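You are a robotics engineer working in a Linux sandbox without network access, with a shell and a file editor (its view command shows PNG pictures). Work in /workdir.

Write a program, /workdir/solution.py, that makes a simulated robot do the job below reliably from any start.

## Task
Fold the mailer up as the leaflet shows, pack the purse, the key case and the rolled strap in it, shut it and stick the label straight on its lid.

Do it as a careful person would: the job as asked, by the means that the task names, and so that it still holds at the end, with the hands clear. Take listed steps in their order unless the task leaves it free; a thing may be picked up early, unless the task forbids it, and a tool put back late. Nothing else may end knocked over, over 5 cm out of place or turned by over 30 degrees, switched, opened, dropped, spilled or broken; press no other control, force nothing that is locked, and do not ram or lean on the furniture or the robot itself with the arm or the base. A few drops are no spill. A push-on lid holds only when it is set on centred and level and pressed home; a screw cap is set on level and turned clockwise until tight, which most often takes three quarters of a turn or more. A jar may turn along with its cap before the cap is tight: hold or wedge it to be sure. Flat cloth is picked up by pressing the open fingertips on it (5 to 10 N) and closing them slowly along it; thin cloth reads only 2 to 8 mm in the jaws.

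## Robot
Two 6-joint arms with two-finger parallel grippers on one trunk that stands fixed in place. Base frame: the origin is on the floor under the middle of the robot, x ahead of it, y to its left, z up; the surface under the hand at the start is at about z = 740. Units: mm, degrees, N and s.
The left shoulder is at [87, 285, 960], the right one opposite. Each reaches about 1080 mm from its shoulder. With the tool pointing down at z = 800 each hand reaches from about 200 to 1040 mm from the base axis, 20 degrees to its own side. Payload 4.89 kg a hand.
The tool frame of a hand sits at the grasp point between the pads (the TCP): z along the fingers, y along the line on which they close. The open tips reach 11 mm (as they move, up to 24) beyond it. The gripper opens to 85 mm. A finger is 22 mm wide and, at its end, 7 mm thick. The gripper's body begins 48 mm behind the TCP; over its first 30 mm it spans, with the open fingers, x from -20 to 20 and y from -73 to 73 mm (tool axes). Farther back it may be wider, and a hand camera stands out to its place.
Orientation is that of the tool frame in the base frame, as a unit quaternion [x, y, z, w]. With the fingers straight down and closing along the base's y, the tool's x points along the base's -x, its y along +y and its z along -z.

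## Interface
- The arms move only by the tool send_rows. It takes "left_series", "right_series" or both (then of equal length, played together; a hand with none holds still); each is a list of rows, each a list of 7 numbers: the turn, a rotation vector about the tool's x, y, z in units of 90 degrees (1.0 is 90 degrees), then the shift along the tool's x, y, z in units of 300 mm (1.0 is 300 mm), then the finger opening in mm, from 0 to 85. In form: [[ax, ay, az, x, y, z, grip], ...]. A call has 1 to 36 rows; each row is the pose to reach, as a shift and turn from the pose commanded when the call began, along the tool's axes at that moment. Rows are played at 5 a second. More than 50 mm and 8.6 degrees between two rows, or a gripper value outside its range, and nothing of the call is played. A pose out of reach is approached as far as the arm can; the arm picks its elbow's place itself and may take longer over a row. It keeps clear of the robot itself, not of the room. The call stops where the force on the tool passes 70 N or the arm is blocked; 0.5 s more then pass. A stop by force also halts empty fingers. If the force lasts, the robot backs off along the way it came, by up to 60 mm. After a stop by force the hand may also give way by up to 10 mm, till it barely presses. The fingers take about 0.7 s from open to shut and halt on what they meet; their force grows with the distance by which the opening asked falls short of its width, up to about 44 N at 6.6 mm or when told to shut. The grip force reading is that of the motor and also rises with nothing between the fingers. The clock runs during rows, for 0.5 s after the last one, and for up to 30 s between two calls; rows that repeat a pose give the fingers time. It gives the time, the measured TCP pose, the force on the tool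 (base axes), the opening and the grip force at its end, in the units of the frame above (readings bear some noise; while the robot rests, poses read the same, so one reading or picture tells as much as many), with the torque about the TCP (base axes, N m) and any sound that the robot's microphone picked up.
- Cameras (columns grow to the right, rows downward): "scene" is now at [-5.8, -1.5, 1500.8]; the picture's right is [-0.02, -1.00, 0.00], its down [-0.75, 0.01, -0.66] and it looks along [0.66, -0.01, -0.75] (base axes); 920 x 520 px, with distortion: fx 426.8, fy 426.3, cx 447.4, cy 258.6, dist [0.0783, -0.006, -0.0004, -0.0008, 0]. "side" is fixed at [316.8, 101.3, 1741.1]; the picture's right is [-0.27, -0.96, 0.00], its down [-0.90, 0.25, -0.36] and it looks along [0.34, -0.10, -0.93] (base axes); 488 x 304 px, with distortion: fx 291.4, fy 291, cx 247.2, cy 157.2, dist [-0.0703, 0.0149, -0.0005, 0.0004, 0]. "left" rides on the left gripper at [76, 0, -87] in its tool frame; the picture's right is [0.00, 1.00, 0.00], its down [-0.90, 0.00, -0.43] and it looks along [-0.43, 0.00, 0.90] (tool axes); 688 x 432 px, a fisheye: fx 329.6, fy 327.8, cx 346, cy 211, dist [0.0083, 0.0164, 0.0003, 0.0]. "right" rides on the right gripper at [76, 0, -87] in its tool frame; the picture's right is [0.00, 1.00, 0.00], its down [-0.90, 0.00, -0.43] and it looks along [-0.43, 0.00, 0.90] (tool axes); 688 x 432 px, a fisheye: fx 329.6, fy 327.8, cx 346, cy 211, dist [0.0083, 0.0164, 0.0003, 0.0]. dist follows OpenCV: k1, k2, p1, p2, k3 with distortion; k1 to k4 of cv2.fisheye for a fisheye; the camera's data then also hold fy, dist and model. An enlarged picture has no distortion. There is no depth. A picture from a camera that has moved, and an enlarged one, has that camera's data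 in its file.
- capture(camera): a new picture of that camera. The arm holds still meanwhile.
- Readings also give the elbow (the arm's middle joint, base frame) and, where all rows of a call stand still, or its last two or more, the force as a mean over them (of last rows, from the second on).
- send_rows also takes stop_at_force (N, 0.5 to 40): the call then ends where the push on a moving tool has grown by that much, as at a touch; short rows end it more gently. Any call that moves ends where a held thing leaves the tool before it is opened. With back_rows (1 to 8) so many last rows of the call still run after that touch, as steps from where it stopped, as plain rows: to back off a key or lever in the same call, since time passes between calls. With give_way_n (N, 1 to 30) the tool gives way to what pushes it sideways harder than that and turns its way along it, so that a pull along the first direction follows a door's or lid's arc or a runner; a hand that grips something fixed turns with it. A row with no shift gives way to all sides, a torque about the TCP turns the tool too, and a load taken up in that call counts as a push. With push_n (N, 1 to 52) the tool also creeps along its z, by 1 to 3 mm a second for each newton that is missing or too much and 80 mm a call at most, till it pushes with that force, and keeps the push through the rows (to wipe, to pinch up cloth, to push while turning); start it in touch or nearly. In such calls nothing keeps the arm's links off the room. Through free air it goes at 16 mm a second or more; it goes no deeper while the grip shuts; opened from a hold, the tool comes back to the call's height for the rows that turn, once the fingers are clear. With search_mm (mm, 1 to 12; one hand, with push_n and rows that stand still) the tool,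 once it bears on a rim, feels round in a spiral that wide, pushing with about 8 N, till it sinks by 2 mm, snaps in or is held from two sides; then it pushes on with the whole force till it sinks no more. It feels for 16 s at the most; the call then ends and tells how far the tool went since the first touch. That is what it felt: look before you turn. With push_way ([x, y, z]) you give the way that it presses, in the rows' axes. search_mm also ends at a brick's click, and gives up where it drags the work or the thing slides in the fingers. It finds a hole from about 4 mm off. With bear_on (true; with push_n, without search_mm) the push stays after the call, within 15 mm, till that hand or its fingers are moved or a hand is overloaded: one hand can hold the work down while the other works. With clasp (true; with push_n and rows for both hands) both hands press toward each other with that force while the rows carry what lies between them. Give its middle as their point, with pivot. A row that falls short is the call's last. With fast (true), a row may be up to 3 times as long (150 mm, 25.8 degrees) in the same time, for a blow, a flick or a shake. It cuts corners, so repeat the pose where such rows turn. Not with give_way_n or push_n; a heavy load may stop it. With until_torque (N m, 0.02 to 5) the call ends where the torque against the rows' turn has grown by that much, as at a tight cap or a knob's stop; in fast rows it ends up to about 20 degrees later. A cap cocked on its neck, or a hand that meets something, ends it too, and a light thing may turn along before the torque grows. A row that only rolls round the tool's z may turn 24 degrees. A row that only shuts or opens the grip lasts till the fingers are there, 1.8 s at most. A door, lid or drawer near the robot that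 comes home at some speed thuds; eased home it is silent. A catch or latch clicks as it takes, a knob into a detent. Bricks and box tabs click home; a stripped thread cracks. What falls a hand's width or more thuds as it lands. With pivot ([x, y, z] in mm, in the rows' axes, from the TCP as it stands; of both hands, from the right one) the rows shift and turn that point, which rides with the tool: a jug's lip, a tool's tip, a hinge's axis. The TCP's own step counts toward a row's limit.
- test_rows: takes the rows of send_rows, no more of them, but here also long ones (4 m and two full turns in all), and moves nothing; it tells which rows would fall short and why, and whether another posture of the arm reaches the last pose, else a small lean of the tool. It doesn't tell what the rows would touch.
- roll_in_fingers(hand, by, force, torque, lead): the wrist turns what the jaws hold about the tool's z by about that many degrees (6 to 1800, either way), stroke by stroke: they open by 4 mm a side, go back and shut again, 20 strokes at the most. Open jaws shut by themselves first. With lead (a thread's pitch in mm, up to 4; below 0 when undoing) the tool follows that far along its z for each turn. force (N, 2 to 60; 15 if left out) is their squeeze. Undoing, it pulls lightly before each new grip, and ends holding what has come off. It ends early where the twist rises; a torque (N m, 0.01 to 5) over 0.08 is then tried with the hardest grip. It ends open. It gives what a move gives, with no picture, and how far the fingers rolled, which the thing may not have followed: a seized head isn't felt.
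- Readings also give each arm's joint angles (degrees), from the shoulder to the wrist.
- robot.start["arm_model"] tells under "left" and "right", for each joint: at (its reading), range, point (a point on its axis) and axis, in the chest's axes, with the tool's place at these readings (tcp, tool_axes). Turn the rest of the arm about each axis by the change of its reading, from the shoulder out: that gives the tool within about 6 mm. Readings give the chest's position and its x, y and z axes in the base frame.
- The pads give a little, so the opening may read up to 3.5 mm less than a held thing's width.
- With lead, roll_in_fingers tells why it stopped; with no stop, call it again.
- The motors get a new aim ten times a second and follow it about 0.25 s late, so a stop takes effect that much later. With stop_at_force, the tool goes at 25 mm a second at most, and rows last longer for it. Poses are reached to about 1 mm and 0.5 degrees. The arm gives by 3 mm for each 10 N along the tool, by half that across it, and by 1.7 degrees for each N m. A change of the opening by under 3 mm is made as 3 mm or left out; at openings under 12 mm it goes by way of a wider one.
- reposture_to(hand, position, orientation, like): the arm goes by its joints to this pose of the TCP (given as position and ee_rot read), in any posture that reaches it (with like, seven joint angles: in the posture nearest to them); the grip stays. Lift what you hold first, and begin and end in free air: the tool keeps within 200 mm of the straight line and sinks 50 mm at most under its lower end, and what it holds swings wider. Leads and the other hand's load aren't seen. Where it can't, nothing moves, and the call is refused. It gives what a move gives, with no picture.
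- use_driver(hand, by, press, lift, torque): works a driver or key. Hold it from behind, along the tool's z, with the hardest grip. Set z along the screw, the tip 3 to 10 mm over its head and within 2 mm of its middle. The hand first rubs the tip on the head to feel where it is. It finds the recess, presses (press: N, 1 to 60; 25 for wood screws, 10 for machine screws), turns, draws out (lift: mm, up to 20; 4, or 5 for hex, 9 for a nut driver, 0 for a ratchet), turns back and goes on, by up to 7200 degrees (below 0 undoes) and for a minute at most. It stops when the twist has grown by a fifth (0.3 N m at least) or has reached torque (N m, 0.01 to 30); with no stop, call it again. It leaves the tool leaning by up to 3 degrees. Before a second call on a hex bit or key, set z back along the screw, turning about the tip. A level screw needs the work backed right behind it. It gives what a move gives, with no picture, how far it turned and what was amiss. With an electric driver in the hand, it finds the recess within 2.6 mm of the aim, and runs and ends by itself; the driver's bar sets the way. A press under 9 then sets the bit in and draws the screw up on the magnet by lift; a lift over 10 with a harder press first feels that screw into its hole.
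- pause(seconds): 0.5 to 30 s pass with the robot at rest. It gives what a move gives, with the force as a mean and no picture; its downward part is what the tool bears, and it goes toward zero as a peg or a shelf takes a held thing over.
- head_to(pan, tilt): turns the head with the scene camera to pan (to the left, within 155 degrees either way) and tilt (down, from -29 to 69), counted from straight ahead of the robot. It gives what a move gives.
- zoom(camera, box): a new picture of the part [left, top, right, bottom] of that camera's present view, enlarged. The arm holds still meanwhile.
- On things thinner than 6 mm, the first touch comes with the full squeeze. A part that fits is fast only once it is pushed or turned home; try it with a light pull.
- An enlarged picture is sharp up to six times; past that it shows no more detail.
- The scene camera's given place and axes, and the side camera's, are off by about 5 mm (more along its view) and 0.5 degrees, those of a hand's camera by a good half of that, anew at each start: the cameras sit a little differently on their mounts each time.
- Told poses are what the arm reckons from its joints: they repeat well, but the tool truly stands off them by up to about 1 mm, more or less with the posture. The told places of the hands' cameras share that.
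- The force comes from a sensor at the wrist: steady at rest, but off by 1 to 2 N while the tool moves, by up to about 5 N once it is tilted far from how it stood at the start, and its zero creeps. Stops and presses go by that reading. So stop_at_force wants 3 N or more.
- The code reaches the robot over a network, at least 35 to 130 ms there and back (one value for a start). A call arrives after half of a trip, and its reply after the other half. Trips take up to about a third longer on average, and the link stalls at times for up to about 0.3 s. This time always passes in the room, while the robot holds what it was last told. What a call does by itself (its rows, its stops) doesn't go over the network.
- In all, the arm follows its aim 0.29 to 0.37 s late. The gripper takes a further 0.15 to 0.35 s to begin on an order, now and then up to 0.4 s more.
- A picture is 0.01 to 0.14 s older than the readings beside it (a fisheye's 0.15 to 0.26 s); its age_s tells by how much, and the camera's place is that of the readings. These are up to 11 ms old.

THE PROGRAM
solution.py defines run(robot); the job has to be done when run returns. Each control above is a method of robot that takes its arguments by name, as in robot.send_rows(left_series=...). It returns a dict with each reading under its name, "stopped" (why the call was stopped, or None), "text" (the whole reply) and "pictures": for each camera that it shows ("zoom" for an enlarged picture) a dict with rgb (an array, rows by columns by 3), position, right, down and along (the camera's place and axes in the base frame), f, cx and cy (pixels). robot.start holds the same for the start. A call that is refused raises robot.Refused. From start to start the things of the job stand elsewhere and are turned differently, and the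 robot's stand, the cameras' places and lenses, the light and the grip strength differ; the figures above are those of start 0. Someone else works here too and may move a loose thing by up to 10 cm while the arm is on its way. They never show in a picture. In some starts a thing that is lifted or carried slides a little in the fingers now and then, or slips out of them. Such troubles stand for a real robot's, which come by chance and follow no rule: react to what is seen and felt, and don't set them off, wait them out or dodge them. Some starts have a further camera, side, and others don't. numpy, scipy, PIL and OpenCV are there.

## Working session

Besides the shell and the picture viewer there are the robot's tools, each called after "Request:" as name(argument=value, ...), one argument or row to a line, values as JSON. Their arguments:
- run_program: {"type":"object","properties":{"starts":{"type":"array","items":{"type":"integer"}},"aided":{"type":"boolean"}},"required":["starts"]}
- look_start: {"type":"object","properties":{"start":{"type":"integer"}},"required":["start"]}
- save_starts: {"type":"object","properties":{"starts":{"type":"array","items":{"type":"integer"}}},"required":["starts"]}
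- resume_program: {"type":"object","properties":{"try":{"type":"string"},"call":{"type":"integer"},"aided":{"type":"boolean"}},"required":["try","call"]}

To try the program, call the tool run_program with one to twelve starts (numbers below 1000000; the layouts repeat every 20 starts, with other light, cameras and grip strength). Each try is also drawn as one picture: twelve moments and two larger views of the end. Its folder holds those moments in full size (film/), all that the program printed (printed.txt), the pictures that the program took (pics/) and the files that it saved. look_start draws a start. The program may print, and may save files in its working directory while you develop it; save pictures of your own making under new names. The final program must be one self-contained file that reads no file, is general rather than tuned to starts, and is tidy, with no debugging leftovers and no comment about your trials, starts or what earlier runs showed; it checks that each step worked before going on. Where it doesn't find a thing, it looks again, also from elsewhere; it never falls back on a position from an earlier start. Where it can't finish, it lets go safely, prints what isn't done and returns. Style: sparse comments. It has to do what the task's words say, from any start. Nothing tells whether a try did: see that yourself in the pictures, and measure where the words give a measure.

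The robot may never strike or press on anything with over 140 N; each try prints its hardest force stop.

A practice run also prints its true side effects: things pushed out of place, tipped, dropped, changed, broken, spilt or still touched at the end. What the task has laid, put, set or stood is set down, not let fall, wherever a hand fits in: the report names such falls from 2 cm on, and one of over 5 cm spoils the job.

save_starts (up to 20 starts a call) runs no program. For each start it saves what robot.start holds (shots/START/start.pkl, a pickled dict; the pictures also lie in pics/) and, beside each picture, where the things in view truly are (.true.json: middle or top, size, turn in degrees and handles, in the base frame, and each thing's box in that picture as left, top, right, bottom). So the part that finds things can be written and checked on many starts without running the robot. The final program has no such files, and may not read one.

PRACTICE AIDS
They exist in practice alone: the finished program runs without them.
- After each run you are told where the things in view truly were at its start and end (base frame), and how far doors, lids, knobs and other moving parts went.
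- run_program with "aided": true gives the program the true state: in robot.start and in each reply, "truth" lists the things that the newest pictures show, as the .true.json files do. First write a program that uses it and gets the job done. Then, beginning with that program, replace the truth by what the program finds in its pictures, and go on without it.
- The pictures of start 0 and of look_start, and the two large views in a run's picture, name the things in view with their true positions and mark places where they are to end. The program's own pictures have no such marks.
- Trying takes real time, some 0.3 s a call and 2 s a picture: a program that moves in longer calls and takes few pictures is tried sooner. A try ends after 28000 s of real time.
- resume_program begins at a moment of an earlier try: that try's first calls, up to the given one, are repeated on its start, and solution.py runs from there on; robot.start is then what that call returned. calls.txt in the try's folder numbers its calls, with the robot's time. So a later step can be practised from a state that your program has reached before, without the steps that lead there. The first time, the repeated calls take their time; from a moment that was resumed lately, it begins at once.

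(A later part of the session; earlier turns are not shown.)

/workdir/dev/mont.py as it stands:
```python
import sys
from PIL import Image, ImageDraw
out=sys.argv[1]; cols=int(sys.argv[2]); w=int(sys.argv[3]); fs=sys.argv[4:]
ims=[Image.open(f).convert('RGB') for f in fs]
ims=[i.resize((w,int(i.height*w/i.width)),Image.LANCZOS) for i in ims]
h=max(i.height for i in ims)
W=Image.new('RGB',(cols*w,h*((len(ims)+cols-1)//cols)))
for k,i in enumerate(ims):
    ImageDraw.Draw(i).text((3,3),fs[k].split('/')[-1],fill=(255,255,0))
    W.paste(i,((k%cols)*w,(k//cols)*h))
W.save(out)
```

View /workdir/pics/m.png

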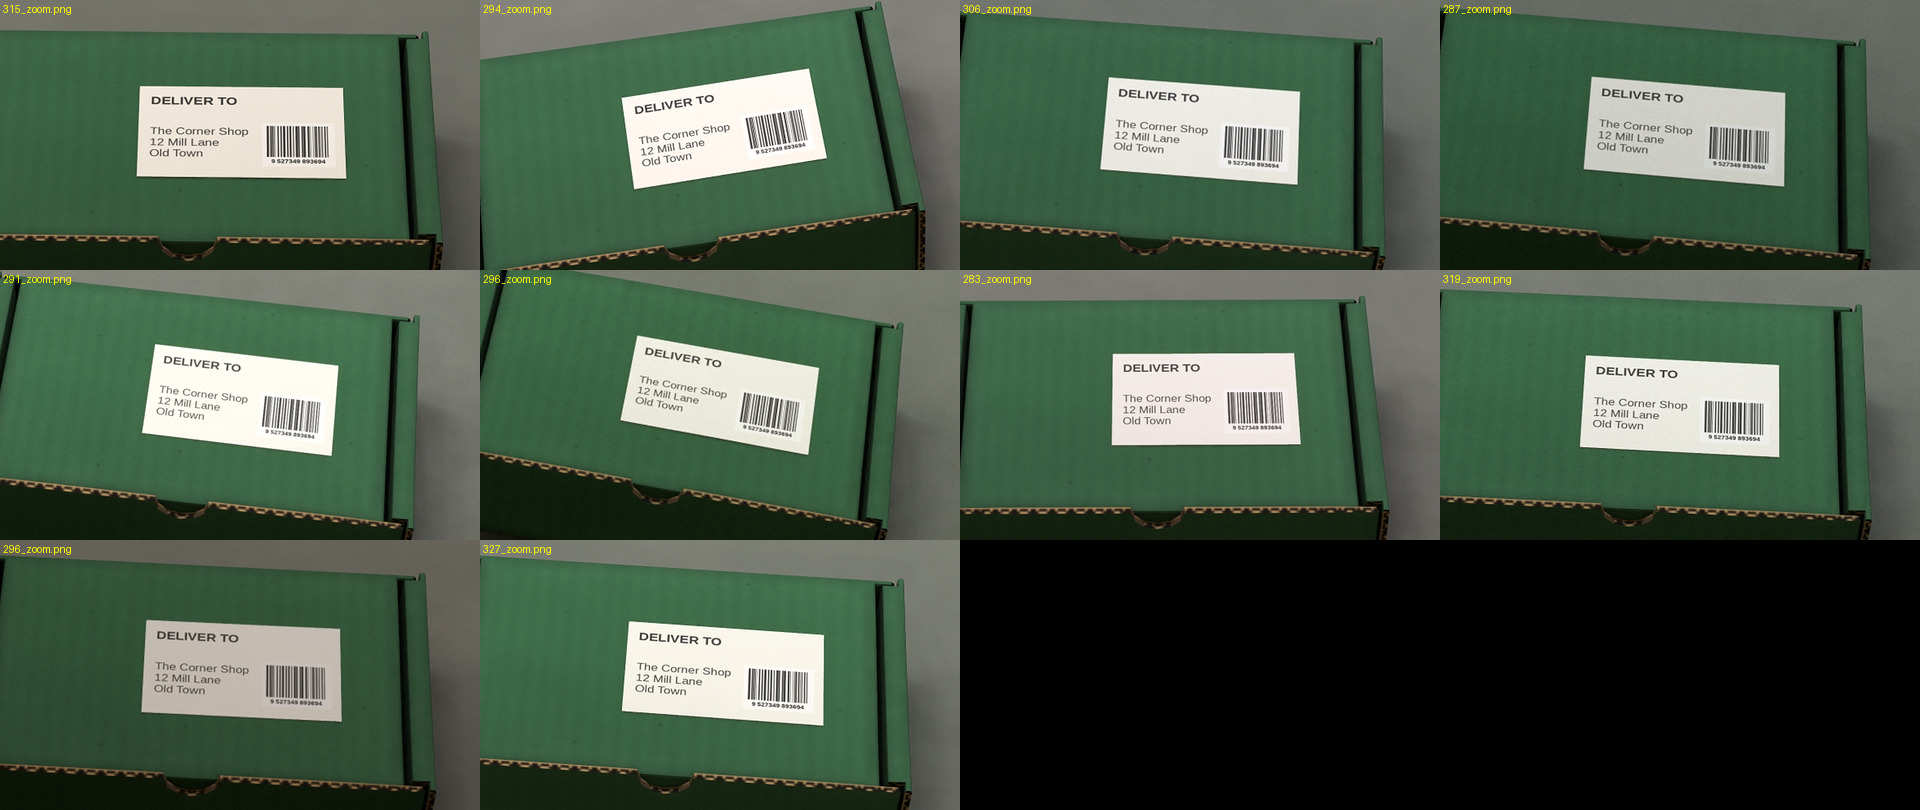

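Request:
run_program(
  starts=[559000,570002,581004,592006,603008,614010,625012,636014,647016,658018],
)

```text
start 559000: the program ran to its end; ended at 626 s after 254 calls; force stops 0; side effects: none; picture: runs/109_start559000/film.png
truly, at the start (base frame, mm): mailer middle [637.0, 42.0, 741.0], turned -81.0 degrees; purse middle [617.0, 347.0, 758.0], turned -77.0 degrees; mailer inside top [641.0, 43.0, 743.0], turned -81.0 degrees; key case middle [702.0, 357.0, 758.0], turned -88.0 degrees; rolled strap middle [786.0, 366.0, 759.0], turned 97.0 degrees; label middle [633.0, -272.0, 815.0], turned -82.0 degrees; order board middle [702.0, 357.0, 744.0], turned -83.0 degrees; mailer right front ear middle [575.0, -82.0, 741.0], turned to -0.0 degrees (shut 90.0, open 0.0); mailer right wall top middle [660.0, -108.0, 741.0], turned to 0.0 degrees (shut 90.0, open 0.0); mailer right inner wall middle [665.0, -138.0, 741.0], turned to 0.0 degrees (shut 90.0, open 0.0); mailer right outer wall middle [656.0, -77.0, 741.0], turned to -0.0 degrees (shut 90.0, open 0.0); label feeder middle [692.0, -263.0, 777.0], turned -82.0 degrees; mailer front wall middle [557.0, 30.0, 741.0], turned to -0.0 degrees (shut 90.0, open 0.0); mailer right back ear middle [734.0, -58.0, 741.0], turned to 0.0 degrees (shut 90.0, open 0.0); mailer left inner wall middle [610.0, 223.0, 741.0], turned to 0.0 degrees (shut 90.0, open 0.0); mailer left wall top middle [614.0, 193.0, 741.0], turned to 0.0 degrees (shut 90.0, open 0.0)
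truly, at the end (base frame, mm): mailer middle [595.0, 7.0, 741.0], turned -90.0 degrees; purse middle [580.0, 44.0, 752.0], turned 0.0 degrees; mailer inside top [599.0, 7.0, 743.0], turned -90.0 degrees; key case middle [631.0, 6.0, 752.0], turned -90.0 degrees; rolled strap middle [581.0, -30.0, 753.0], turned 97.0 degrees; label middle [596.0, -14.0, 796.0], turned -90.0 degrees; label feeder middle [692.0, -263.0, 777.0], turned -82.0 degrees; order board middle [702.0, 357.0, 744.0], turned -83.0 degrees; mailer left wall top middle [595.0, 97.0, 796.0], turned to 93.1 degrees (shut 90.0, open 0.0); mailer right wall top middle [596.0, -84.0, 796.0], turned to 92.5 degrees (shut 90.0, open 0.0); mailer left outer wall middle [595.0, 100.0, 769.0], turned to 89.5 degrees (shut 90.0, open 0.0); mailer left front ear middle [564.0, 97.0, 768.0], turned to 89.5 degrees (shut 90.0, open 0.0)
truly, parts that move: mailer right front ear turns from 90 (shut) to 0 (open) degrees: -0 at the start, -22.9 to 90 on the way, 89.5 at the end; mailer right wall top turns from 90 (shut) to 0 (open) degrees: 0 at the start, 0 to 97.9 on the way, 92.5 at the end; mailer right inner wall turns from 90 (shut) to 0 (open) degrees: 0 at the start, -0.1 to 97.8 on the way, 86.8 at the end; mailer right outer wall turns from 90 (shut) to 0 (open) degrees: -0 at the start, -0 to 90.4 on the way, 89.5 at the end; mailer front wall turns from 90 (shut) to 0 (open) degrees: -0 at the start, -0 to 144.5 on the way, 89.4 at the end; mailer right back ear turns from 90 (shut) to 0 (open) degrees: 0 at the start, -30 to 92.1 on the way, 89.5 at the end; mailer left inner wall turns from 90 (shut) to 0 (open) degrees: 0 at the start, 0 to 99.9 on the way, 86.2 at the end; mailer left wall top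 turns from 90 (shut) to 0 (open) degrees: 0 at the start, -0.7 to 94.5 on the way, 93.1 at the end
The mailer is folded, packed, shut and labelled.

start 570002: the program ran to its end; ended at 645 s after 255 calls; force stops 0; side effects: none; picture: runs/109_start570002/film.png
truly, at the start (base frame, mm): mailer middle [637.0, -108.0, 741.0], turned -124.0 degrees; purse middle [776.0, 301.0, 758.0], turned 106.0 degrees; mailer inside top [641.0, -111.0, 743.0], turned -124.0 degrees; key case middle [693.0, 287.0, 758.0], turned 95.0 degrees; rolled strap middle [609.0, 272.0, 759.0], turned -80.0 degrees; label middle [649.0, -373.0, 815.0], turned -119.0 degrees; mailer right outer wall middle [569.0, -209.0, 741.0], turned to -0.0 degrees (shut 90.0, open 0.0); mailer right wall top middle [552.0, -234.0, 741.0], turned to 0.0 degrees (shut 90.0, open 0.0); mailer right back ear middle [640.0, -247.0, 741.0], turned to 0.0 degrees (shut 90.0, open 0.0); mailer right inner wall middle [535.0, -259.0, 741.0], turned to 0.0 degrees (shut 90.0, open 0.0); mailer right front ear middle [507.0, -157.0, 741.0], turned to -0.0 degrees (shut 90.0, open 0.0); order board middle [693.0, 287.0, 744.0], turned 100.0 degrees; mailer back wall middle [705.0, -154.0, 741.0], turned to -0.0 degrees (shut 90.0, open 0.0); mailer right lid wing middle [714.0, -284.0, 741.0], turned to 0.0 degrees (shut 90.0, open 0.0); mailer front wall middle [570.0, -63.0, 741.0], turned to 0.0 degrees (shut 90.0, open 0.0); label feeder middle [702.0, -402.0, 777.0], turned -119.0 degrees
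truly, at the end (base frame, mm): mailer middle [551.0, 6.0, 741.0], turned -91.0 degrees; purse middle [534.0, 46.0, 752.0], turned 178.0 degrees; mailer inside top [555.0, 6.0, 743.0], turned -91.0 degrees; key case middle [586.0, 6.0, 752.0], turned 89.0 degrees; rolled strap middle [533.0, -29.0, 753.0], turned -81.0 degrees; label middle [550.0, -14.0, 796.0], turned -91.0 degrees; label feeder middle [702.0, -402.0, 777.0], turned -119.0 degrees; order board middle [693.0, 287.0, 744.0], turned 100.0 degrees; mailer left wall top middle [553.0, 96.0, 796.0], turned to 92.4 degrees (shut 90.0, open 0.0); mailer right wall top middle [549.0, -84.0, 796.0], turned to 92.6 degrees (shut 90.0, open 0.0); mailer left outer wall middle [553.0, 100.0, 769.0], turned to 89.5 degrees (shut 90.0, open 0.0); mailer left front ear middle [523.0, 97.0, 768.0], turned to 89.5 degrees (shut 90.0, open 0.0); flannel middle [846.0, 495.0, 761.0], its own corners [[867.0, 484.0, 741.0], [771.0, 517.0, 741.0], [902.0, 422.0, 769.0], [976.0, 438.0, 745.0]], 25% lying open; mailer left inner wall middle [553.0, 93.0, 769.0], turned to 86.9 degrees (shut 90.0, open 0.0); mailer left back ear middle [583.0, 96.0, 767.0], turned to 89.5 degrees (shut 90.0, open 0.0); mailer left lid wing middle [554.0, 86.0, 774.0], turned to 95.9 degrees (shut 90.0, open 0.0)
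truly, parts that move: mailer right outer wall turns from 90 (shut) to 0 (open) degrees: -0 at the start, -0 to 90.5 on the way, 89.5 at the end; mailer right wall top turns from 90 (shut) to 0 (open) degrees: 0 at the start, 0 to 94.1 on the way, 92.6 at the end; mailer right back ear turns from 90 (shut) to 0 (open) degrees: 0 at the start, -30 to 90 on the way, 89.5 at the end; mailer right inner wall turns from 90 (shut) to 0 (open) degrees: 0 at the start, -0.1 to 98.7 on the way, 86.7 at the end; mailer right front ear turns from 90 (shut) to 0 (open) degrees: -0 at the start, -24.6 to 90 on the way, 89.5 at the end; mailer back wall turns from 90 (shut) to 0 (open) degrees: -0 at the start, -0 to 148.7 on the way, 91 at the end; mailer right lid wing turns from 90 (shut) to 0 (open) degrees: 0 at the start, 0 to 164.2 on the way, 95.1 at the end; mailer front wall turns from 90 (shut) to 0 (open) degrees: 0 at the start, 0 to 145.1 on the way, 89.4 at the end
The mailer is folded, packed, shut and labelled.

start 581004: the program ran to its end; ended at 638 s after 265 calls; force stops 0; side effects: none; picture: runs/109_start581004/film.png
truly, at the start (base frame, mm): mailer middle [619.0, 61.0, 741.0], turned -128.0 degrees; purse middle [660.0, 383.0, 758.0], turned -84.0 degrees; mailer inside top [622.0, 58.0, 743.0], turned -128.0 degrees; key case middle [745.0, 384.0, 758.0], turned -95.0 degrees; rolled strap middle [830.0, 385.0, 759.0], turned 90.0 degrees; label middle [576.0, -242.0, 815.0], turned -90.0 degrees; mailer right inner wall middle [507.0, -83.0, 741.0], turned to 0.0 degrees (shut 90.0, open 0.0); mailer right wall top middle [525.0, -59.0, 741.0], turned to 0.0 degrees (shut 90.0, open 0.0); mailer right back ear middle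 [612.0, -78.0, 741.0], turned to 0.0 degrees (shut 90.0, open 0.0); mailer right outer wall middle [544.0, -35.0, 741.0], turned to -0.0 degrees (shut 90.0, open 0.0); label feeder middle [636.0, -241.0, 777.0], turned -90.0 degrees; mailer right lid wing middle [684.0, -119.0, 741.0], turned to 0.0 degrees (shut 90.0, open 0.0); mailer right front ear middle [486.0, 20.0, 741.0], turned to -0.0 degrees (shut 90.0, open 0.0); mailer back wall middle [683.0, 11.0, 741.0], turned to -0.0 degrees (shut 90.0, open 0.0); mailer left front ear middle [625.0, 200.0, 741.0], turned to -0.0 degrees (shut 90.0, open 0.0); order board middle [745.0, 384.0, 744.0], turned -90.0 degrees
truly, at the end (base frame, mm): mailer middle [500.0, 7.0, 741.0], turned -90.0 degrees; purse middle [483.0, 45.0, 752.0], turned 0.0 degrees; mailer inside top [504.0, 7.0, 743.0], turned -90.0 degrees; key case middle [535.0, 7.0, 752.0], turned -90.0 degrees; rolled strap middle [486.0, -28.0, 753.0], turned 90.0 degrees; label middle [501.0, -13.0, 796.0], turned -90.0 degrees; label feeder middle [636.0, -241.0, 777.0], turned -90.0 degrees; order board middle [745.0, 384.0, 744.0], turned -90.0 degrees; mailer left wall top middle [500.0, 97.0, 796.0], turned to 92.4 degrees (shut 90.0, open 0.0); mailer right wall top middle [501.0, -83.0, 796.0], turned to 92.2 degrees (shut 90.0, open 0.0); flannel middle [796.0, 595.0, 761.0], its own corners [[817.0, 584.0, 741.0], [721.0, 617.0, 741.0], [852.0, 522.0, 769.0], [926.0, 538.0, 745.0]], 25% lying open; mailer left outer wall middle [500.0, 100.0, 769.0], turned to 89.5 degrees (shut 90.0, open 0.0); mailer left back ear middle [530.0, 97.0, 767.0], turned to 89.5 degrees (shut 90.0, open 0.0); mailer left inner wall middle [500.0, 93.0,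 769.0], turned to 86.8 degrees (shut 90.0, open 0.0); mailer left lid wing middle [501.0, 87.0, 774.0], turned to 94.4 degrees (shut 90.0, open 0.0)
truly, parts that move: mailer right inner wall turns from 90 (shut) to 0 (open) degrees: 0 at the start, 0 to 108.9 on the way, 87 at the end; mailer right wall top turns from 90 (shut) to 0 (open) degrees: 0 at the start, 0 to 93.8 on the way, 92.2 at the end; mailer right back ear turns from 90 (shut) to 0 (open) degrees: 0 at the start, -32.2 to 91.2 on the way, 89.5 at the end; mailer right outer wall turns from 90 (shut) to 0 (open) degrees: -0 at the start, -0.1 to 90.5 on the way, 89.5 at the end; mailer right lid wing turns from 90 (shut) to 0 (open) degrees: 0 at the start, 0 to 161.6 on the way, 93.5 at the end; mailer right front ear turns from 90 (shut) to 0 (open) degrees: -0 at the start, -22.8 to 90.9 on the way, 89.5 at the end; mailer back wall turns from 90 (shut) to 0 (open) degrees: -0 at the start, -0 to 149.2 on the way, 91 at the end; mailer left front ear turns from 90 (shut) to 0 (open) degrees: -0 at the start, -22.8 to 90 on the way, 89.5 at the end
The mailer is folded, packed, shut and labelled.

start 592006: the program ran to its end; ended at 608 s after 251 calls; force stops 0; side effects: none; picture: runs/109_start592006/film.png
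truly, at the start (base frame, mm): mailer middle [594.0, 2.0, 741.0], turned -100.0 degrees; purse middle [576.0, 299.0, 758.0], turned -83.0 degrees; mailer inside top [598.0, 2.0, 743.0], turned -100.0 degrees; key case middle [661.0, 301.0, 758.0], turned -94.0 degrees; rolled strap middle [746.0, 303.0, 759.0], turned 91.0 degrees; label middle [705.0, -266.0, 815.0], turned -110.0 degrees; order board middle [661.0, 301.0, 744.0], turned -89.0 degrees; flannel middle [846.0, 545.0, 761.0], its own corners [[867.0, 534.0, 741.0], [771.0, 567.0, 741.0], [902.0, 472.0, 769.0], [976.0, 488.0, 745.0]], 25% lying open; mailer right inner wall middle [563.0, -177.0, 741.0], turned to 0.0 degrees (shut 90.0, open 0.0); mailer right wall top middle [569.0, -147.0, 741.0], turned to 0.0 degrees (shut 90.0, open 0.0); mailer right outer wall middle [574.0, -117.0, 741.0], turned to -0.0 degrees (shut 90.0, open 0.0); mailer right front ear middle [496.0, -96.0, 741.0], turned to -0.0 degrees (shut 90.0, open 0.0); mailer right back ear middle [654.0, -123.0, 741.0], turned to 0.0 degrees (shut 90.0, open 0.0); mailer left inner wall middle [624.0, 182.0, 741.0], turned to 0.0 degrees (shut 90.0, open 0.0); mailer front wall middle [514.0, 16.0, 741.0], turned to 0.0 degrees (shut 90.0, open 0.0); label feeder middle [762.0, -286.0, 777.0], turned -110.0 degrees
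truly, at the end (base frame, mm): mailer middle [548.0, 7.0, 741.0], turned -90.0 degrees; purse middle [532.0, 47.0, 752.0], turned 0.0 degrees; mailer inside top [552.0, 7.0, 743.0], turned -90.0 degrees; key case middle [583.0, 7.0, 752.0], turned -90.0 degrees; rolled strap middle [531.0, -28.0, 753.0], turned 91.0 degrees; label middle [549.0, -13.0, 796.0], turned -90.0 degrees; order board middle [661.0, 301.0, 744.0], turned -89.0 degrees; label feeder middle [762.0, -286.0, 777.0], turned -110.0 degrees; mailer left wall top middle [549.0, 97.0, 797.0], turned to 86.5 degrees (shut 90.0, open 0.0); mailer right wall top middle [548.0, -83.0, 796.0], turned to 92.6 degrees (shut 90.0, open 0.0); mailer left outer wall middle [549.0, 101.0, 769.0], turned to 89.5 degrees (shut 90.0, open 0.0); mailer left front ear middle [518.0, 97.0, 768.0], turned to 89.5 degrees (shut 90.0, open 0.0); mailer left inner wall middle [549.0, 94.0, 770.0], turned to 92.7 degrees (shut 90.0, open 0.0); mailer left back ear middle [579.0, 97.0, 767.0], turned to 89.5 degrees (shut 90.0, open 0.0); mailer left lid wing middle [549.0, 88.0, 774.0], turned to 93.8 degrees (shut 90.0, open 0.0)
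truly, parts that move: mailer right inner wall turns from 90 (shut) to 0 (open) degrees: 0 at the start, 0 to 103.1 on the way, 86.7 at the end; mailer right wall top turns from 90 (shut) to 0 (open) degrees: 0 at the start, 0 to 94.2 on the way, 92.6 at the end; mailer right outer wall turns from 90 (shut) to 0 (open) degrees: -0 at the start, -0 to 90.5 on the way, 89.5 at the end; mailer right front ear turns from 90 (shut) to 0 (open) degrees: -0 at the start, -19.7 to 90.1 on the way, 89.5 at the end; mailer right back ear turns from 90 (shut) to 0 (open) degrees: 0 at the start, -28.1 to 90.2 on the way, 89.5 at the end; mailer left inner wall turns from 90 (shut) to 0 (open) degrees: 0 at the start, 0 to 108.9 on the way, 92.7 at the end; mailer front wall turns from 90 (shut) to 0 (open) degrees: 0 at the start, 0 to 143.3 on the way, 89.4 at the end; mailer left wall top turns from 90 (shut) to 0 (open) degrees: 0 at the start, -0.7 to 94.3 on the way, 86.5 at the end
The mailer is folded, packed, shut and labelled.

start 603008: the program ran to its end; ended at 629 s after 252 calls; force stops 0; side effects: none; picture: runs/109_start603008/film.png
truly, at the start (base frame, mm): mailer middle [672.0, -119.0, 741.0], turned -95.0 degrees; purse middle [753.0, 270.0, 758.0], turned -90.0 degrees; mailer inside top [676.0, -120.0, 743.0], turned -95.0 degrees; key case middle [837.0, 261.0, 758.0], turned -101.0 degrees; rolled strap middle [922.0, 252.0, 759.0], turned 84.0 degrees; label middle [773.0, -427.0, 815.0], turned -102.0 degrees; mailer right inner wall middle [657.0, -301.0, 741.0], turned to 0.0 degrees (shut 90.0, open 0.0); mailer right wall top middle [659.0, -271.0, 741.0], turned to 0.0 degrees (shut 90.0, open 0.0); mailer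 right outer wall middle [662.0, -240.0, 741.0], turned to -0.0 degrees (shut 90.0, open 0.0); mailer right back ear middle [742.0, -239.0, 741.0], turned to 0.0 degrees (shut 90.0, open 0.0); mailer right front ear middle [583.0, -225.0, 741.0], turned to -0.0 degrees (shut 90.0, open 0.0); order board middle [837.0, 261.0, 744.0], turned -96.0 degrees; label feeder middle [832.0, -439.0, 777.0], turned -102.0 degrees; mailer right lid wing middle [825.0, -235.0, 741.0], turned to 0.0 degrees (shut 90.0, open 0.0); mailer left inner wall middle [688.0, 62.0, 741.0], turned to 0.0 degrees (shut 90.0, open 0.0); mailer back wall middle [754.0, -126.0, 741.0], turned to -0.0 degrees (shut 90.0, open 0.0)
truly, at the end (base frame, mm): mailer middle [652.0, 6.0, 741.0], turned -91.0 degrees; purse middle [640.0, 45.0, 752.0], turned 178.0 degrees; mailer inside top [656.0, 5.0, 743.0], turned -91.0 degrees; key case middle [687.0, 5.0, 752.0], turned -91.0 degrees; rolled strap middle [635.0, -29.0, 753.0], turned 82.0 degrees; label middle [652.0, -15.0, 796.0], turned -92.0 degrees; label feeder middle [832.0, -439.0, 777.0], turned -102.0 degrees; mailer left wall top middle [655.0, 96.0, 796.0], turned to 92.4 degrees (shut 90.0, open 0.0); mailer right wall top middle [650.0, -85.0, 796.0], turned to 90.9 degrees (shut 90.0, open 0.0)
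truly, parts that move: mailer right inner wall turns from 90 (shut) to 0 (open) degrees: 0 at the start, 0 to 107.9 on the way, 88.4 at the end; mailer right wall top turns from 90 (shut) to 0 (open) degrees: 0 at the start, 0 to 92.4 on the way, 90.9 at the end; mailer right outer wall turns from 90 (shut) to 0 (open) degrees: -0 at the start, -0 to 90.4 on the way, 89.5 at the end; mailer right back ear turns from 90 (shut) to 0 (open) degrees: 0 at the start, -27.8 to 90 on the way, 89.5 at the end; mailer right front ear turns from 90 (shut) to 0 (open) degrees: -0 at the start, -20.5 to 90 on the way, 89.5 at the end; mailer right lid wing turns from 90 (shut) to 0 (open) degrees: 0 at the start, 0 to 164.3 on the way, 94.9 at the end; mailer left inner wall turns from 90 (shut) to 0 (open) degrees: 0 at the start, 0 to 105.6 on the way, 86.8 at the end; mailer back wall turns from 90 (shut) to 0 (open) degrees: -0 at the start, -0 to 148 on the way, 91 at the end
The mailer is folded, packed, shut and labelled.

start 614010: the program ran to its end; ended at 618 s after 246 calls; force stops 0; side effects: none; picture: runs/109_start614010/film.png
truly, at the start (base frame, mm): mailer middle [632.0, 38.0, 741.0], turned -85.0 degrees; purse middle [753.0, 324.0, 758.0], turned 80.0 degrees; mailer inside top [636.0, 39.0, 743.0], turned -85.0 degrees; key case middle [671.0, 347.0, 758.0], turned 69.0 degrees; rolled strap middle [589.0, 370.0, 759.0], turned -106.0 degrees; label middle [674.0, -358.0, 815.0], turned -79.0 degrees; order board middle [671.0, 347.0, 744.0], turned 74.0 degrees; mailer left inner wall middle [614.0, 220.0, 741.0], turned to 0.0 degrees (shut 90.0, open 0.0); mailer left wall top middle [617.0, 190.0, 741.0], turned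 to 0.0 degrees (shut 90.0, open 0.0); mailer left outer wall middle [620.0, 159.0, 741.0], turned to -0.0 degrees (shut 90.0, open 0.0); mailer left front ear middle [541.0, 144.0, 741.0], turned to -0.0 degrees (shut 90.0, open 0.0); mailer left back ear middle [701.0, 159.0, 741.0], turned to 0.0 degrees (shut 90.0, open 0.0); mailer right front ear middle [563.0, -82.0, 741.0], turned to -0.0 degrees (shut 90.0, open 0.0); mailer right wall top middle [646.0, -113.0, 741.0], turned to 0.0 degrees (shut 90.0, open 0.0); mailer right outer wall middle [643.0, -82.0, 741.0], turned to -0.0 degrees (shut 90.0, open 0.0); mailer right inner wall middle [649.0, -143.0, 741.0], turned to 0.0 degrees (shut 90.0, open 0.0)
truly, at the end (base frame, mm): mailer middle [549.0, 7.0, 741.0], turned -89.0 degrees; purse middle [534.0, 46.0, 752.0], turned 1.0 degrees; mailer inside top [553.0, 7.0, 743.0], turned -89.0 degrees; key case middle [584.0, 9.0, 752.0], turned 91.0 degrees; rolled strap middle [534.0, -27.0, 753.0], turned -105.0 degrees; label middle [550.0, -11.0, 796.0], turned -89.0 degrees; order board middle [671.0, 347.0, 744.0], turned 74.0 degrees; label feeder middle [733.0, -347.0, 777.0], turned -79.0 degrees; mailer left wall top middle [548.0, 98.0, 796.0], turned to 93.6 degrees (shut 90.0, open 0.0); mailer right wall top middle [551.0, -83.0, 796.0], turned to 90.5 degrees (shut 90.0, open 0.0); mailer left outer wall middle [548.0, 101.0, 769.0], turned to 89.5 degrees (shut 90.0, open 0.0); mailer left front ear middle [517.0, 97.0, 768.0], turned to 89.5 degrees (shut 90.0, open 0.0); mailer left back ear middle [578.0, 98.0, 767.0], turned to 89.5 degrees (shut 90.0, open 0.0); mailer left inner wall middle [548.0, 94.0, 769.0], turned to 85.7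 degrees (shut 90.0, open 0.0); mailer left lid wing middle [548.0, 88.0, 774.0], turned to 94.7 degrees (shut 90.0, open 0.0)
truly, parts that move: mailer left inner wall turns from 90 (shut) to 0 (open) degrees: 0 at the start, 0 to 97.3 on the way, 85.7 at the end; mailer left wall top turns from 90 (shut) to 0 (open) degrees: 0 at the start, -0.7 to 98.7 on the way, 93.6 at the end; mailer left outer wall turns from 90 (shut) to 0 (open) degrees: -0 at the start, -0 to 90.4 on the way, 89.5 at the end; mailer left front ear turns from 90 (shut) to 0 (open) degrees: -0 at the start, -22.2 to 90 on the way, 89.5 at the end; mailer left back ear turns from 90 (shut) to 0 (open) degrees: 0 at the start, -28.9 to 90 on the way, 89.5 at the end; mailer right front ear turns from 90 (shut) to 0 (open) degrees: -0 at the start, -22.2 to 90 on the way, 89.5 at the end; mailer right wall top turns from 90 (shut) to 0 (open) degrees: 0 at the start, 0 to 92.1 on the way, 90.5 at the end; mailer right outer wall turns from 90 (shut) to 0 (open) degrees: -0 at the start, -0 to 90.4 on the way, 89.5 at the end
The mailer is folded, packed, shut and labelled.

start 625012: the program ran to its end; ended at 655 s after 260 calls; force stops 0; side effects: none; picture: runs/109_start625012/film.png
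truly, at the start (base frame, mm): mailer middle [482.0, -22.0, 741.0], turned -84.0 degrees; purse middle [493.0, 284.0, 758.0], turned -75.0 degrees; mailer inside top [486.0, -21.0, 743.0], turned -84.0 degrees; key case middle [578.0, 297.0, 758.0], turned -86.0 degrees; rolled strap middle [662.0, 309.0, 759.0], turned 99.0 degrees; label middle [510.0, -365.0, 815.0], turned -90.0 degrees; flannel middle [746.0, 495.0, 761.0], its own corners [[767.0, 484.0, 741.0], [671.0, 517.0, 741.0], [802.0, 422.0, 769.0], [876.0, 438.0, 745.0]], 25% lying open; order board middle [578.0, 297.0, 744.0], turned -81.0 degrees; mailer right back ear middle [573.0, -127.0, 741.0], turned to 0.0 degrees (shut 90.0, open 0.0); mailer right outer wall middle [494.0, -142.0, 741.0], turned to -0.0 degrees (shut 90.0, open 0.0); mailer right wall top middle [497.0, -173.0, 741.0], turned to 0.0 degrees (shut 90.0, open 0.0); mailer back wall middle [563.0, -14.0, 741.0], turned to -0.0 degrees (shut 90.0, open 0.0); mailer right lid wing middle [654.0, -107.0, 741.0], turned to 0.0 degrees (shut 90.0, open 0.0); mailer right inner wall middle [500.0, -203.0, 741.0], turned to 0.0 degrees (shut 90.0, open 0.0); mailer lid middle [643.0, -5.0, 741.0], turned to -0.0 degrees (shut 90.0, open 0.0); mailer right front ear middle [414.0, -143.0, 741.0], turned to -0.0 degrees (shut 90.0, open 0.0)
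truly, at the end (base frame, mm): mailer middle [492.0, 10.0, 741.0], turned -89.0 degrees; purse middle [477.0, 49.0, 752.0], turned 1.0 degrees; mailer inside top [496.0, 10.0, 743.0], turned -89.0 degrees; key case middle [527.0, 9.0, 752.0], turned -89.0 degrees; rolled strap middle [476.0, -26.0, 753.0], turned 98.0 degrees; label middle [491.0, -12.0, 796.0], turned -89.0 degrees; label feeder middle [570.0, -365.0, 777.0], turned -90.0 degrees; order board middle [578.0, 297.0, 744.0], turned -81.0 degrees; flannel middle [746.0, 495.0, 761.0], its own corners [[767.0, 484.0, 741.0], [671.0, 517.0, 741.0], [802.0, 422.0, 769.0], [876.0, 438.0, 745.0]], 25% lying open; mailer left wall top middle [491.0, 100.0, 797.0], turned to 85.9 degrees (shut 90.0, open 0.0); mailer right wall top middle [493.0, -81.0, 796.0], turned to 92.4 degrees (shut 90.0, open 0.0); mailer left outer wall middle [491.0, 103.0, 769.0], turned to 89.5 degrees (shut 90.0, open 0.0); mailer left back ear middle [521.0, 100.0, 767.0], turned to 89.5 degrees (shut 90.0, open 0.0); mailer left inner wall middle [492.0, 96.0, 770.0], turned to 93.4 degrees (shut 90.0, open 0.0); mailer left lid wing middle [492.0, 90.0, 774.0], turned to 94.5 degrees (shut 90.0, open 0.0)
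truly, parts that move: mailer right back ear turns from 90 (shut) to 0 (open) degrees: 0 at the start, -39.8 to 90.5 on the way, 89.5 at the end; mailer right outer wall turns from 90 (shut) to 0 (open) degrees: -0 at the start, -0 to 90.5 on the way, 89.5 at the end; mailer right wall top turns from 90 (shut) to 0 (open) degrees: 0 at the start, 0 to 98.9 on the way, 92.4 at the end; mailer back wall turns from 90 (shut) to 0 (open) degrees: -0 at the start, -0 to 151 on the way, 91 at the end; mailer right lid wing turns from 90 (shut) to 0 (open) degrees: 0 at the start, 0 to 162.4 on the way, 94 at the end; mailer right inner wall turns from 90 (shut) to 0 (open) degrees: 0 at the start, -0.1 to 103.6 on the way, 86.8 at the end; mailer lid turns from 90 (shut) to 0 (open) degrees: -0 at the start, -3.9 to 91.5 on the way, 91.5 at the end; mailer right front ear turns from 90 (shut) to 0 (open) degrees: -0 at the start, -19.8 to 90.1 on the way, 89.5 at the end
The mailer is folded, packed, shut and labelled.

start 636014: the program ran to its end; ended at 630 s after 253 calls; force stops 0; side effects: none; picture: runs/109_start636014/film.png
truly, at the start (base frame, mm): mailer middle [684.0, 69.0, 741.0], turned -105.0 degrees; purse middle [702.0, 385.0, 758.0], turned -81.0 degrees; mailer inside top [688.0, 68.0, 743.0], turned -105.0 degrees; key case middle [787.0, 389.0, 758.0], turned -92.0 degrees; rolled strap middle [872.0, 394.0, 759.0], turned 93.0 degrees; label middle [752.0, -240.0, 815.0], turned -94.0 degrees; mailer left front ear middle [637.0, 200.0, 741.0], turned to -0.0 degrees (shut 90.0, open 0.0); mailer right inner wall middle [636.0, -106.0, 741.0], turned to 0.0 degrees (shut 90.0, open 0.0); mailer right wall top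 middle [644.0, -77.0, 741.0], turned to 0.0 degrees (shut 90.0, open 0.0); mailer left inner wall middle [733.0, 245.0, 741.0], turned to 0.0 degrees (shut 90.0, open 0.0); mailer right outer wall middle [652.0, -47.0, 741.0], turned to -0.0 degrees (shut 90.0, open 0.0); mailer right front ear middle [577.0, -19.0, 741.0], turned to -0.0 degrees (shut 90.0, open 0.0); mailer left wall top middle [725.0, 216.0, 741.0], turned to 0.0 degrees (shut 90.0, open 0.0); order board middle [787.0, 389.0, 744.0], turned -87.0 degrees; mailer left outer wall middle [717.0, 186.0, 741.0], turned to -0.0 degrees (shut 90.0, open 0.0); mailer right back ear middle [731.0, -61.0, 741.0], turned to 0.0 degrees (shut 90.0, open 0.0)
truly, at the end (base frame, mm): mailer middle [645.0, 9.0, 741.0], turned -90.0 degrees; purse middle [629.0, 46.0, 752.0], turned 0.0 degrees; mailer inside top [649.0, 9.0, 743.0], turned -90.0 degrees; key case middle [678.0, 9.0, 752.0], turned -91.0 degrees; rolled strap middle [630.0, -27.0, 753.0], turned 92.0 degrees; label middle [644.0, -11.0, 796.0], turned -91.0 degrees; order board middle [787.0, 389.0, 744.0], turned -87.0 degrees; mailer left wall top middle [645.0, 99.0, 796.0], turned to 93.4 degrees (shut 90.0, open 0.0); label feeder middle [811.0, -244.0, 777.0], turned -94.0 degrees; mailer left front ear middle [615.0, 100.0, 768.0], turned to 89.5 degrees (shut 90.0, open 0.0)
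truly, parts that move: mailer left front ear turns from 90 (shut) to 0 (open) degrees: -0 at the start, -20.9 to 90.5 on the way, 89.5 at the end; mailer right inner wall turns from 90 (shut) to 0 (open) degrees: 0 at the start, 0 to 100.1 on the way, 86.8 at the end; mailer right wall top turns from 90 (shut) to 0 (open) degrees: 0 at the start, 0 to 93.8 on the way, 92.5 at the end; mailer left inner wall turns from 90 (shut) to 0 (open) degrees: 0 at the start, 0 to 100.3 on the way, 85.8 at the end; mailer right outer wall turns from 90 (shut) to 0 (open) degrees: -0 at the start, -0 to 90.4 on the way, 89.5 at the end; mailer right front ear turns from 90 (shut) to 0 (open) degrees: -0 at the start, -20.9 to 90 on the way, 89.5 at the end; mailer left wall top turns from 90 (shut) to 0 (open) degrees: 0 at the start, -0.7 to 94.9 on the way, 93.4 at the end; mailer left outer wall turns from 90 (shut) to 0 (open) degrees: -0 at the start, -0.1 to 90.5 on the way, 89.5 at the end
The mailer is folded, packed, shut and labelled.

start 647016: the program ran to its end; ended at 671 s after 275 calls; force stops 0; side effects: none; picture: runs/109_start647016/film.png
truly, at the start (base frame, mm): mailer middle [500.0, -76.0, 741.0], turned -103.0 degrees; purse middle [466.0, 251.0, 758.0], turned -67.0 degrees; mailer inside top [504.0, -77.0, 743.0], turned -103.0 degrees; key case middle [547.0, 275.0, 758.0], turned -78.0 degrees; rolled strap middle [628.0, 300.0, 759.0], turned 107.0 degrees; label middle [593.0, -388.0, 815.0], turned -91.0 degrees; label feeder middle [653.0, -389.0, 777.0], turned -91.0 degrees; order board middle [547.0, 275.0, 744.0], turned -73.0 degrees; mailer right lid wing middle [635.0, -212.0, 741.0], turned to 0.0 degrees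 (shut 90.0, open 0.0); mailer right back ear middle [552.0, -205.0, 741.0], turned to 0.0 degrees (shut 90.0, open 0.0); mailer lid middle [657.0, -113.0, 741.0], turned to -0.0 degrees (shut 90.0, open 0.0); mailer tuck flap middle [732.0, -130.0, 741.0], turned to -0.0 degrees (shut 90.0, open 0.0); mailer right inner wall middle [458.0, -253.0, 741.0], turned to 0.0 degrees (shut 90.0, open 0.0); mailer right wall top middle [465.0, -223.0, 741.0], turned to 0.0 degrees (shut 90.0, open 0.0); mailer right outer wall middle [472.0, -193.0, 741.0], turned to -0.0 degrees (shut 90.0, open 0.0); mailer back wall middle [580.0, -94.0, 741.0], turned to -0.0 degrees (shut 90.0, open 0.0)
truly, at the end (base frame, mm): mailer middle [496.0, 7.0, 741.0], turned -89.0 degrees; purse middle [480.0, 45.0, 752.0], turned 1.0 degrees; mailer inside top [500.0, 7.0, 743.0], turned -89.0 degrees; key case middle [531.0, 7.0, 752.0], turned -89.0 degrees; rolled strap middle [481.0, -27.0, 753.0], turned 107.0 degrees; label middle [497.0, -13.0, 796.0], turned -88.0 degrees; label feeder middle [653.0, -389.0, 777.0], turned -91.0 degrees; order board middle [547.0, 275.0, 744.0], turned -73.0 degrees; flannel middle [746.0, 495.0, 761.0], its own corners [[767.0, 484.0, 741.0], [671.0, 517.0, 741.0], [802.0, 422.0, 769.0], [876.0, 438.0, 745.0]], 25% lying open; mailer left wall top middle [494.0, 97.0, 796.0], turned to 92.9 degrees (shut 90.0, open 0.0); mailer right wall top middle [497.0, -83.0, 796.0], turned to 92.3 degrees (shut 90.0, open 0.0); mailer left outer wall middle [494.0, 100.0, 769.0], turned to 89.5 degrees (shut 90.0, open 0.0); mailer left back ear middle [524.0, 97.0, 767.0], turned to 89.5 degrees (shut 90.0, open 0.0); mailer left inner wall middle [494.0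, 93.0, 769.0], turned to 86.4 degrees (shut 90.0, open 0.0); mailer left lid wing middle [495.0, 87.0, 774.0], turned to 94.5 degrees (shut 90.0, open 0.0)
truly, parts that move: mailer right lid wing turns from 90 (shut) to 0 (open) degrees: 0 at the start, 0 to 164.4 on the way, 95 at the end; mailer right back ear turns from 90 (shut) to 0 (open) degrees: 0 at the start, -29.7 to 90 on the way, 89.5 at the end; mailer lid turns from 90 (shut) to 0 (open) degrees: -0 at the start, -4.1 to 91.5 on the way, 91.5 at the end; mailer tuck flap turns from 90 (shut) to 0 (open) degrees: -0 at the start, -0 to 120.4 on the way, 88 at the end; mailer right inner wall turns from 90 (shut) to 0 (open) degrees: 0 at the start, 0 to 99.2 on the way, 86.9 at the end; mailer right wall top turns from 90 (shut) to 0 (open) degrees: 0 at the start, 0 to 93.9 on the way, 92.3 at the end; mailer right outer wall turns from 90 (shut) to 0 (open) degrees: -0 at the start, -0 to 90.5 on the way, 89.5 at the end; mailer back wall turns from 90 (shut) to 0 (open) degrees: -0 at the start, -0 to 148.6 on the way, 91 at the end
Trying to roll in the right side: the back wall isn't upright
The mailer is folded, packed, shut and labelled.

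start 658018: the program ran to its end; ended at 631 s after 255 calls; force stops 0; side effects: none; picture: runs/109_start658018/film.png
truly, at the start (base frame, mm): mailer middle [597.0, 71.0, 741.0], turned -84.0 degrees; purse middle [822.0, 329.0, 758.0], turned 74.0 degrees; mailer inside top [601.0, 71.0, 743.0], turned -84.0 degrees; key case middle [743.0, 361.0, 758.0], turned 63.0 degrees; rolled strap middle [665.0, 393.0, 759.0], turned -112.0 degrees; label middle [627.0, -300.0, 815.0], turned -91.0 degrees; mailer right front ear middle [529.0, -50.0, 741.0], turned to -0.0 degrees (shut 90.0, open 0.0); mailer right wall top middle [613.0, -80.0, 741.0], turned to 0.0 degrees (shut 90.0, open 0.0); mailer right inner wall middle [616.0, -110.0, 741.0], turned to 0.0 degrees (shut 90.0, open 0.0); mailer right outer wall middle [610.0, -49.0, 741.0], turned to -0.0 degrees (shut 90.0, open 0.0); mailer right back ear middle [688.0, -33.0, 741.0], turned to 0.0 degrees (shut 90.0, open 0.0); mailer front wall middle [516.0, 62.0, 741.0], turned to 0.0 degrees (shut 90.0, open 0.0); mailer left inner wall middle [577.0, 252.0, 741.0], turned to 0.0 degrees (shut 90.0, open 0.0); mailer left wall top middle [581.0, 222.0, 741.0], turned to 0.0 degrees (shut 90.0, open 0.0); label feeder middle [687.0, -302.0, 777.0], turned -91.0 degrees; mailer back wall middle [678.0, 80.0, 741.0], turned to -0.0 degrees (shut 90.0, open 0.0)
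truly, at the end (base frame, mm): mailer middle [504.0, 7.0, 741.0], turned -90.0 degrees; purse middle [490.0, 46.0, 752.0], turned 0.0 degrees; mailer inside top [508.0, 7.0, 743.0], turned -90.0 degrees; key case middle [539.0, 7.0, 752.0], turned 90.0 degrees; rolled strap middle [488.0, -28.0, 753.0], turned -112.0 degrees; label middle [504.0, -11.0, 796.0], turned -90.0 degrees; label feeder middle [687.0, -302.0, 777.0], turned -91.0 degrees; order board middle [743.0, 361.0, 744.0], turned 68.0 degrees; mailer left wall top middle [504.0, 98.0, 796.0], turned to 91.4 degrees (shut 90.0, open 0.0); mailer right wall top middle [504.0, -83.0, 796.0], turned to 93.3 degrees (shut 90.0, open 0.0); flannel middle [796.0, 595.0, 761.0], its own corners [[817.0, 584.0, 741.0], [721.0, 617.0, 741.0], [852.0, 522.0, 769.0], [926.0, 538.0, 745.0]], 25% lying open; mailer left outer wall middle [504.0, 101.0, 769.0], turned to 89.5 degrees (shut 90.0, open 0.0); mailer left back ear middle [534.0, 98.0, 767.0], turned to 89.5 degrees (shut 90.0, open 0.0); mailer left inner wall middle [504.0, 94.0, 769.0], turned to 87.9 degrees (shut 90.0, open 0.0); mailer left lid wing middle [504.0, 88.0, 774.0], turned to 94.3 degrees (shut 90.0, open 0.0); mailer left front ear middle [473.0, 97.0, 768.0], turned to 89.5 degrees (shut 90.0, open 0.0)
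truly, parts that move: mailer right front ear turns from 90 (shut) to 0 (open) degrees: -0 at the start, -22 to 90 on the way, 89.5 at the end; mailer right wall top turns from 90 (shut) to 0 (open) degrees: 0 at the start, 0 to 94.6 on the way, 93.3 at the end; mailer right inner wall turns from 90 (shut) to 0 (open) degrees: 0 at the start, 0 to 97.9 on the way, 85.9 at the end; mailer right outer wall turns from 90 (shut) to 0 (open) degrees: -0 at the start, -0 to 90.4 on the way, 89.5 at the end; mailer right back ear turns from 90 (shut) to 0 (open) degrees: 0 at the start, -28.5 to 90 on the way, 89.5 at the end; mailer front wall turns from 90 (shut) to 0 (open) degrees: 0 at the start, 0 to 144.1 on the way, 89.4 at the end; mailer left inner wall turns from 90 (shut) to 0 (open) degrees: 0 at the start, 0 to 108.8 on the way, 87.9 at the end; mailer left wall top turns from 90 (shut) to 0 (open) degrees: 0 at the start, -0.7 to 95.7 on the way, 91.4 at the end
The mailer is folded, packed, shut and labelled.
```

```bash
cd /workdir; python3 dev/mont.py pics/m.png 4 480 $(for d in runs/109_*; do ls $d/pics/*zoom.png | tail -1; done); for d in runs/108_* runs/109_*; do echo "$d: $(tr '\n' '|' < $d/printed.txt)"; done
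```

```text
runs/108_start449001: Trying to pack the key case: the key case isn't between the fingers|The mailer is folded, packed, shut and labelled.|
runs/108_start460003: The mailer is folded, packed, shut and labelled.|
runs/108_start471005: The mailer is folded, packed, shut and labelled.|
runs/108_start482007: The mailer is folded, packed, shut and labelled.|
runs/108_start493009: The mailer is folded, packed, shut and labelled.|
runs/108_start504011: The mailer is folded, packed, shut and labelled.|
runs/108_start515013: The mailer is folded, packed, shut and labelled.|
runs/108_start526015: Trying to pack the purse: the purse slipped from the fingers|The mailer is folded, packed, shut and labelled.|
runs/108_start537017: The mailer is folded, packed, shut and labelled.|
runs/108_start548019: Trying to pack the rolled strap: the rolled strap slipped from the fingers|The mailer is folded, packed, shut and labelled.|
runs/109_start559000: The mailer is folded, packed, shut and labelled.|
runs/109_start570002: The mailer is folded, packed, shut and labelled.|
runs/109_start581004: The mailer is folded, packed, shut and labelled.|
runs/109_start592006: The mailer is folded, packed, shut and labelled.|
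runs/109_start603008: The mailer is folded, packed, shut and labelled.|
runs/109_start614010: The mailer is folded, packed, shut and labelled.|
runs/109_start625012: The mailer is folded, packed, shut and labelled.|
runs/109_start636014: The mailer is folded, packed, shut and labelled.|
runs/109_start647016: Trying to roll in the right side: the back wall isn't upright|The mailer is folded, packed, shut and labelled.|
runs/109_start658018: The mailer is folded, packed, shut and labelled.|
```

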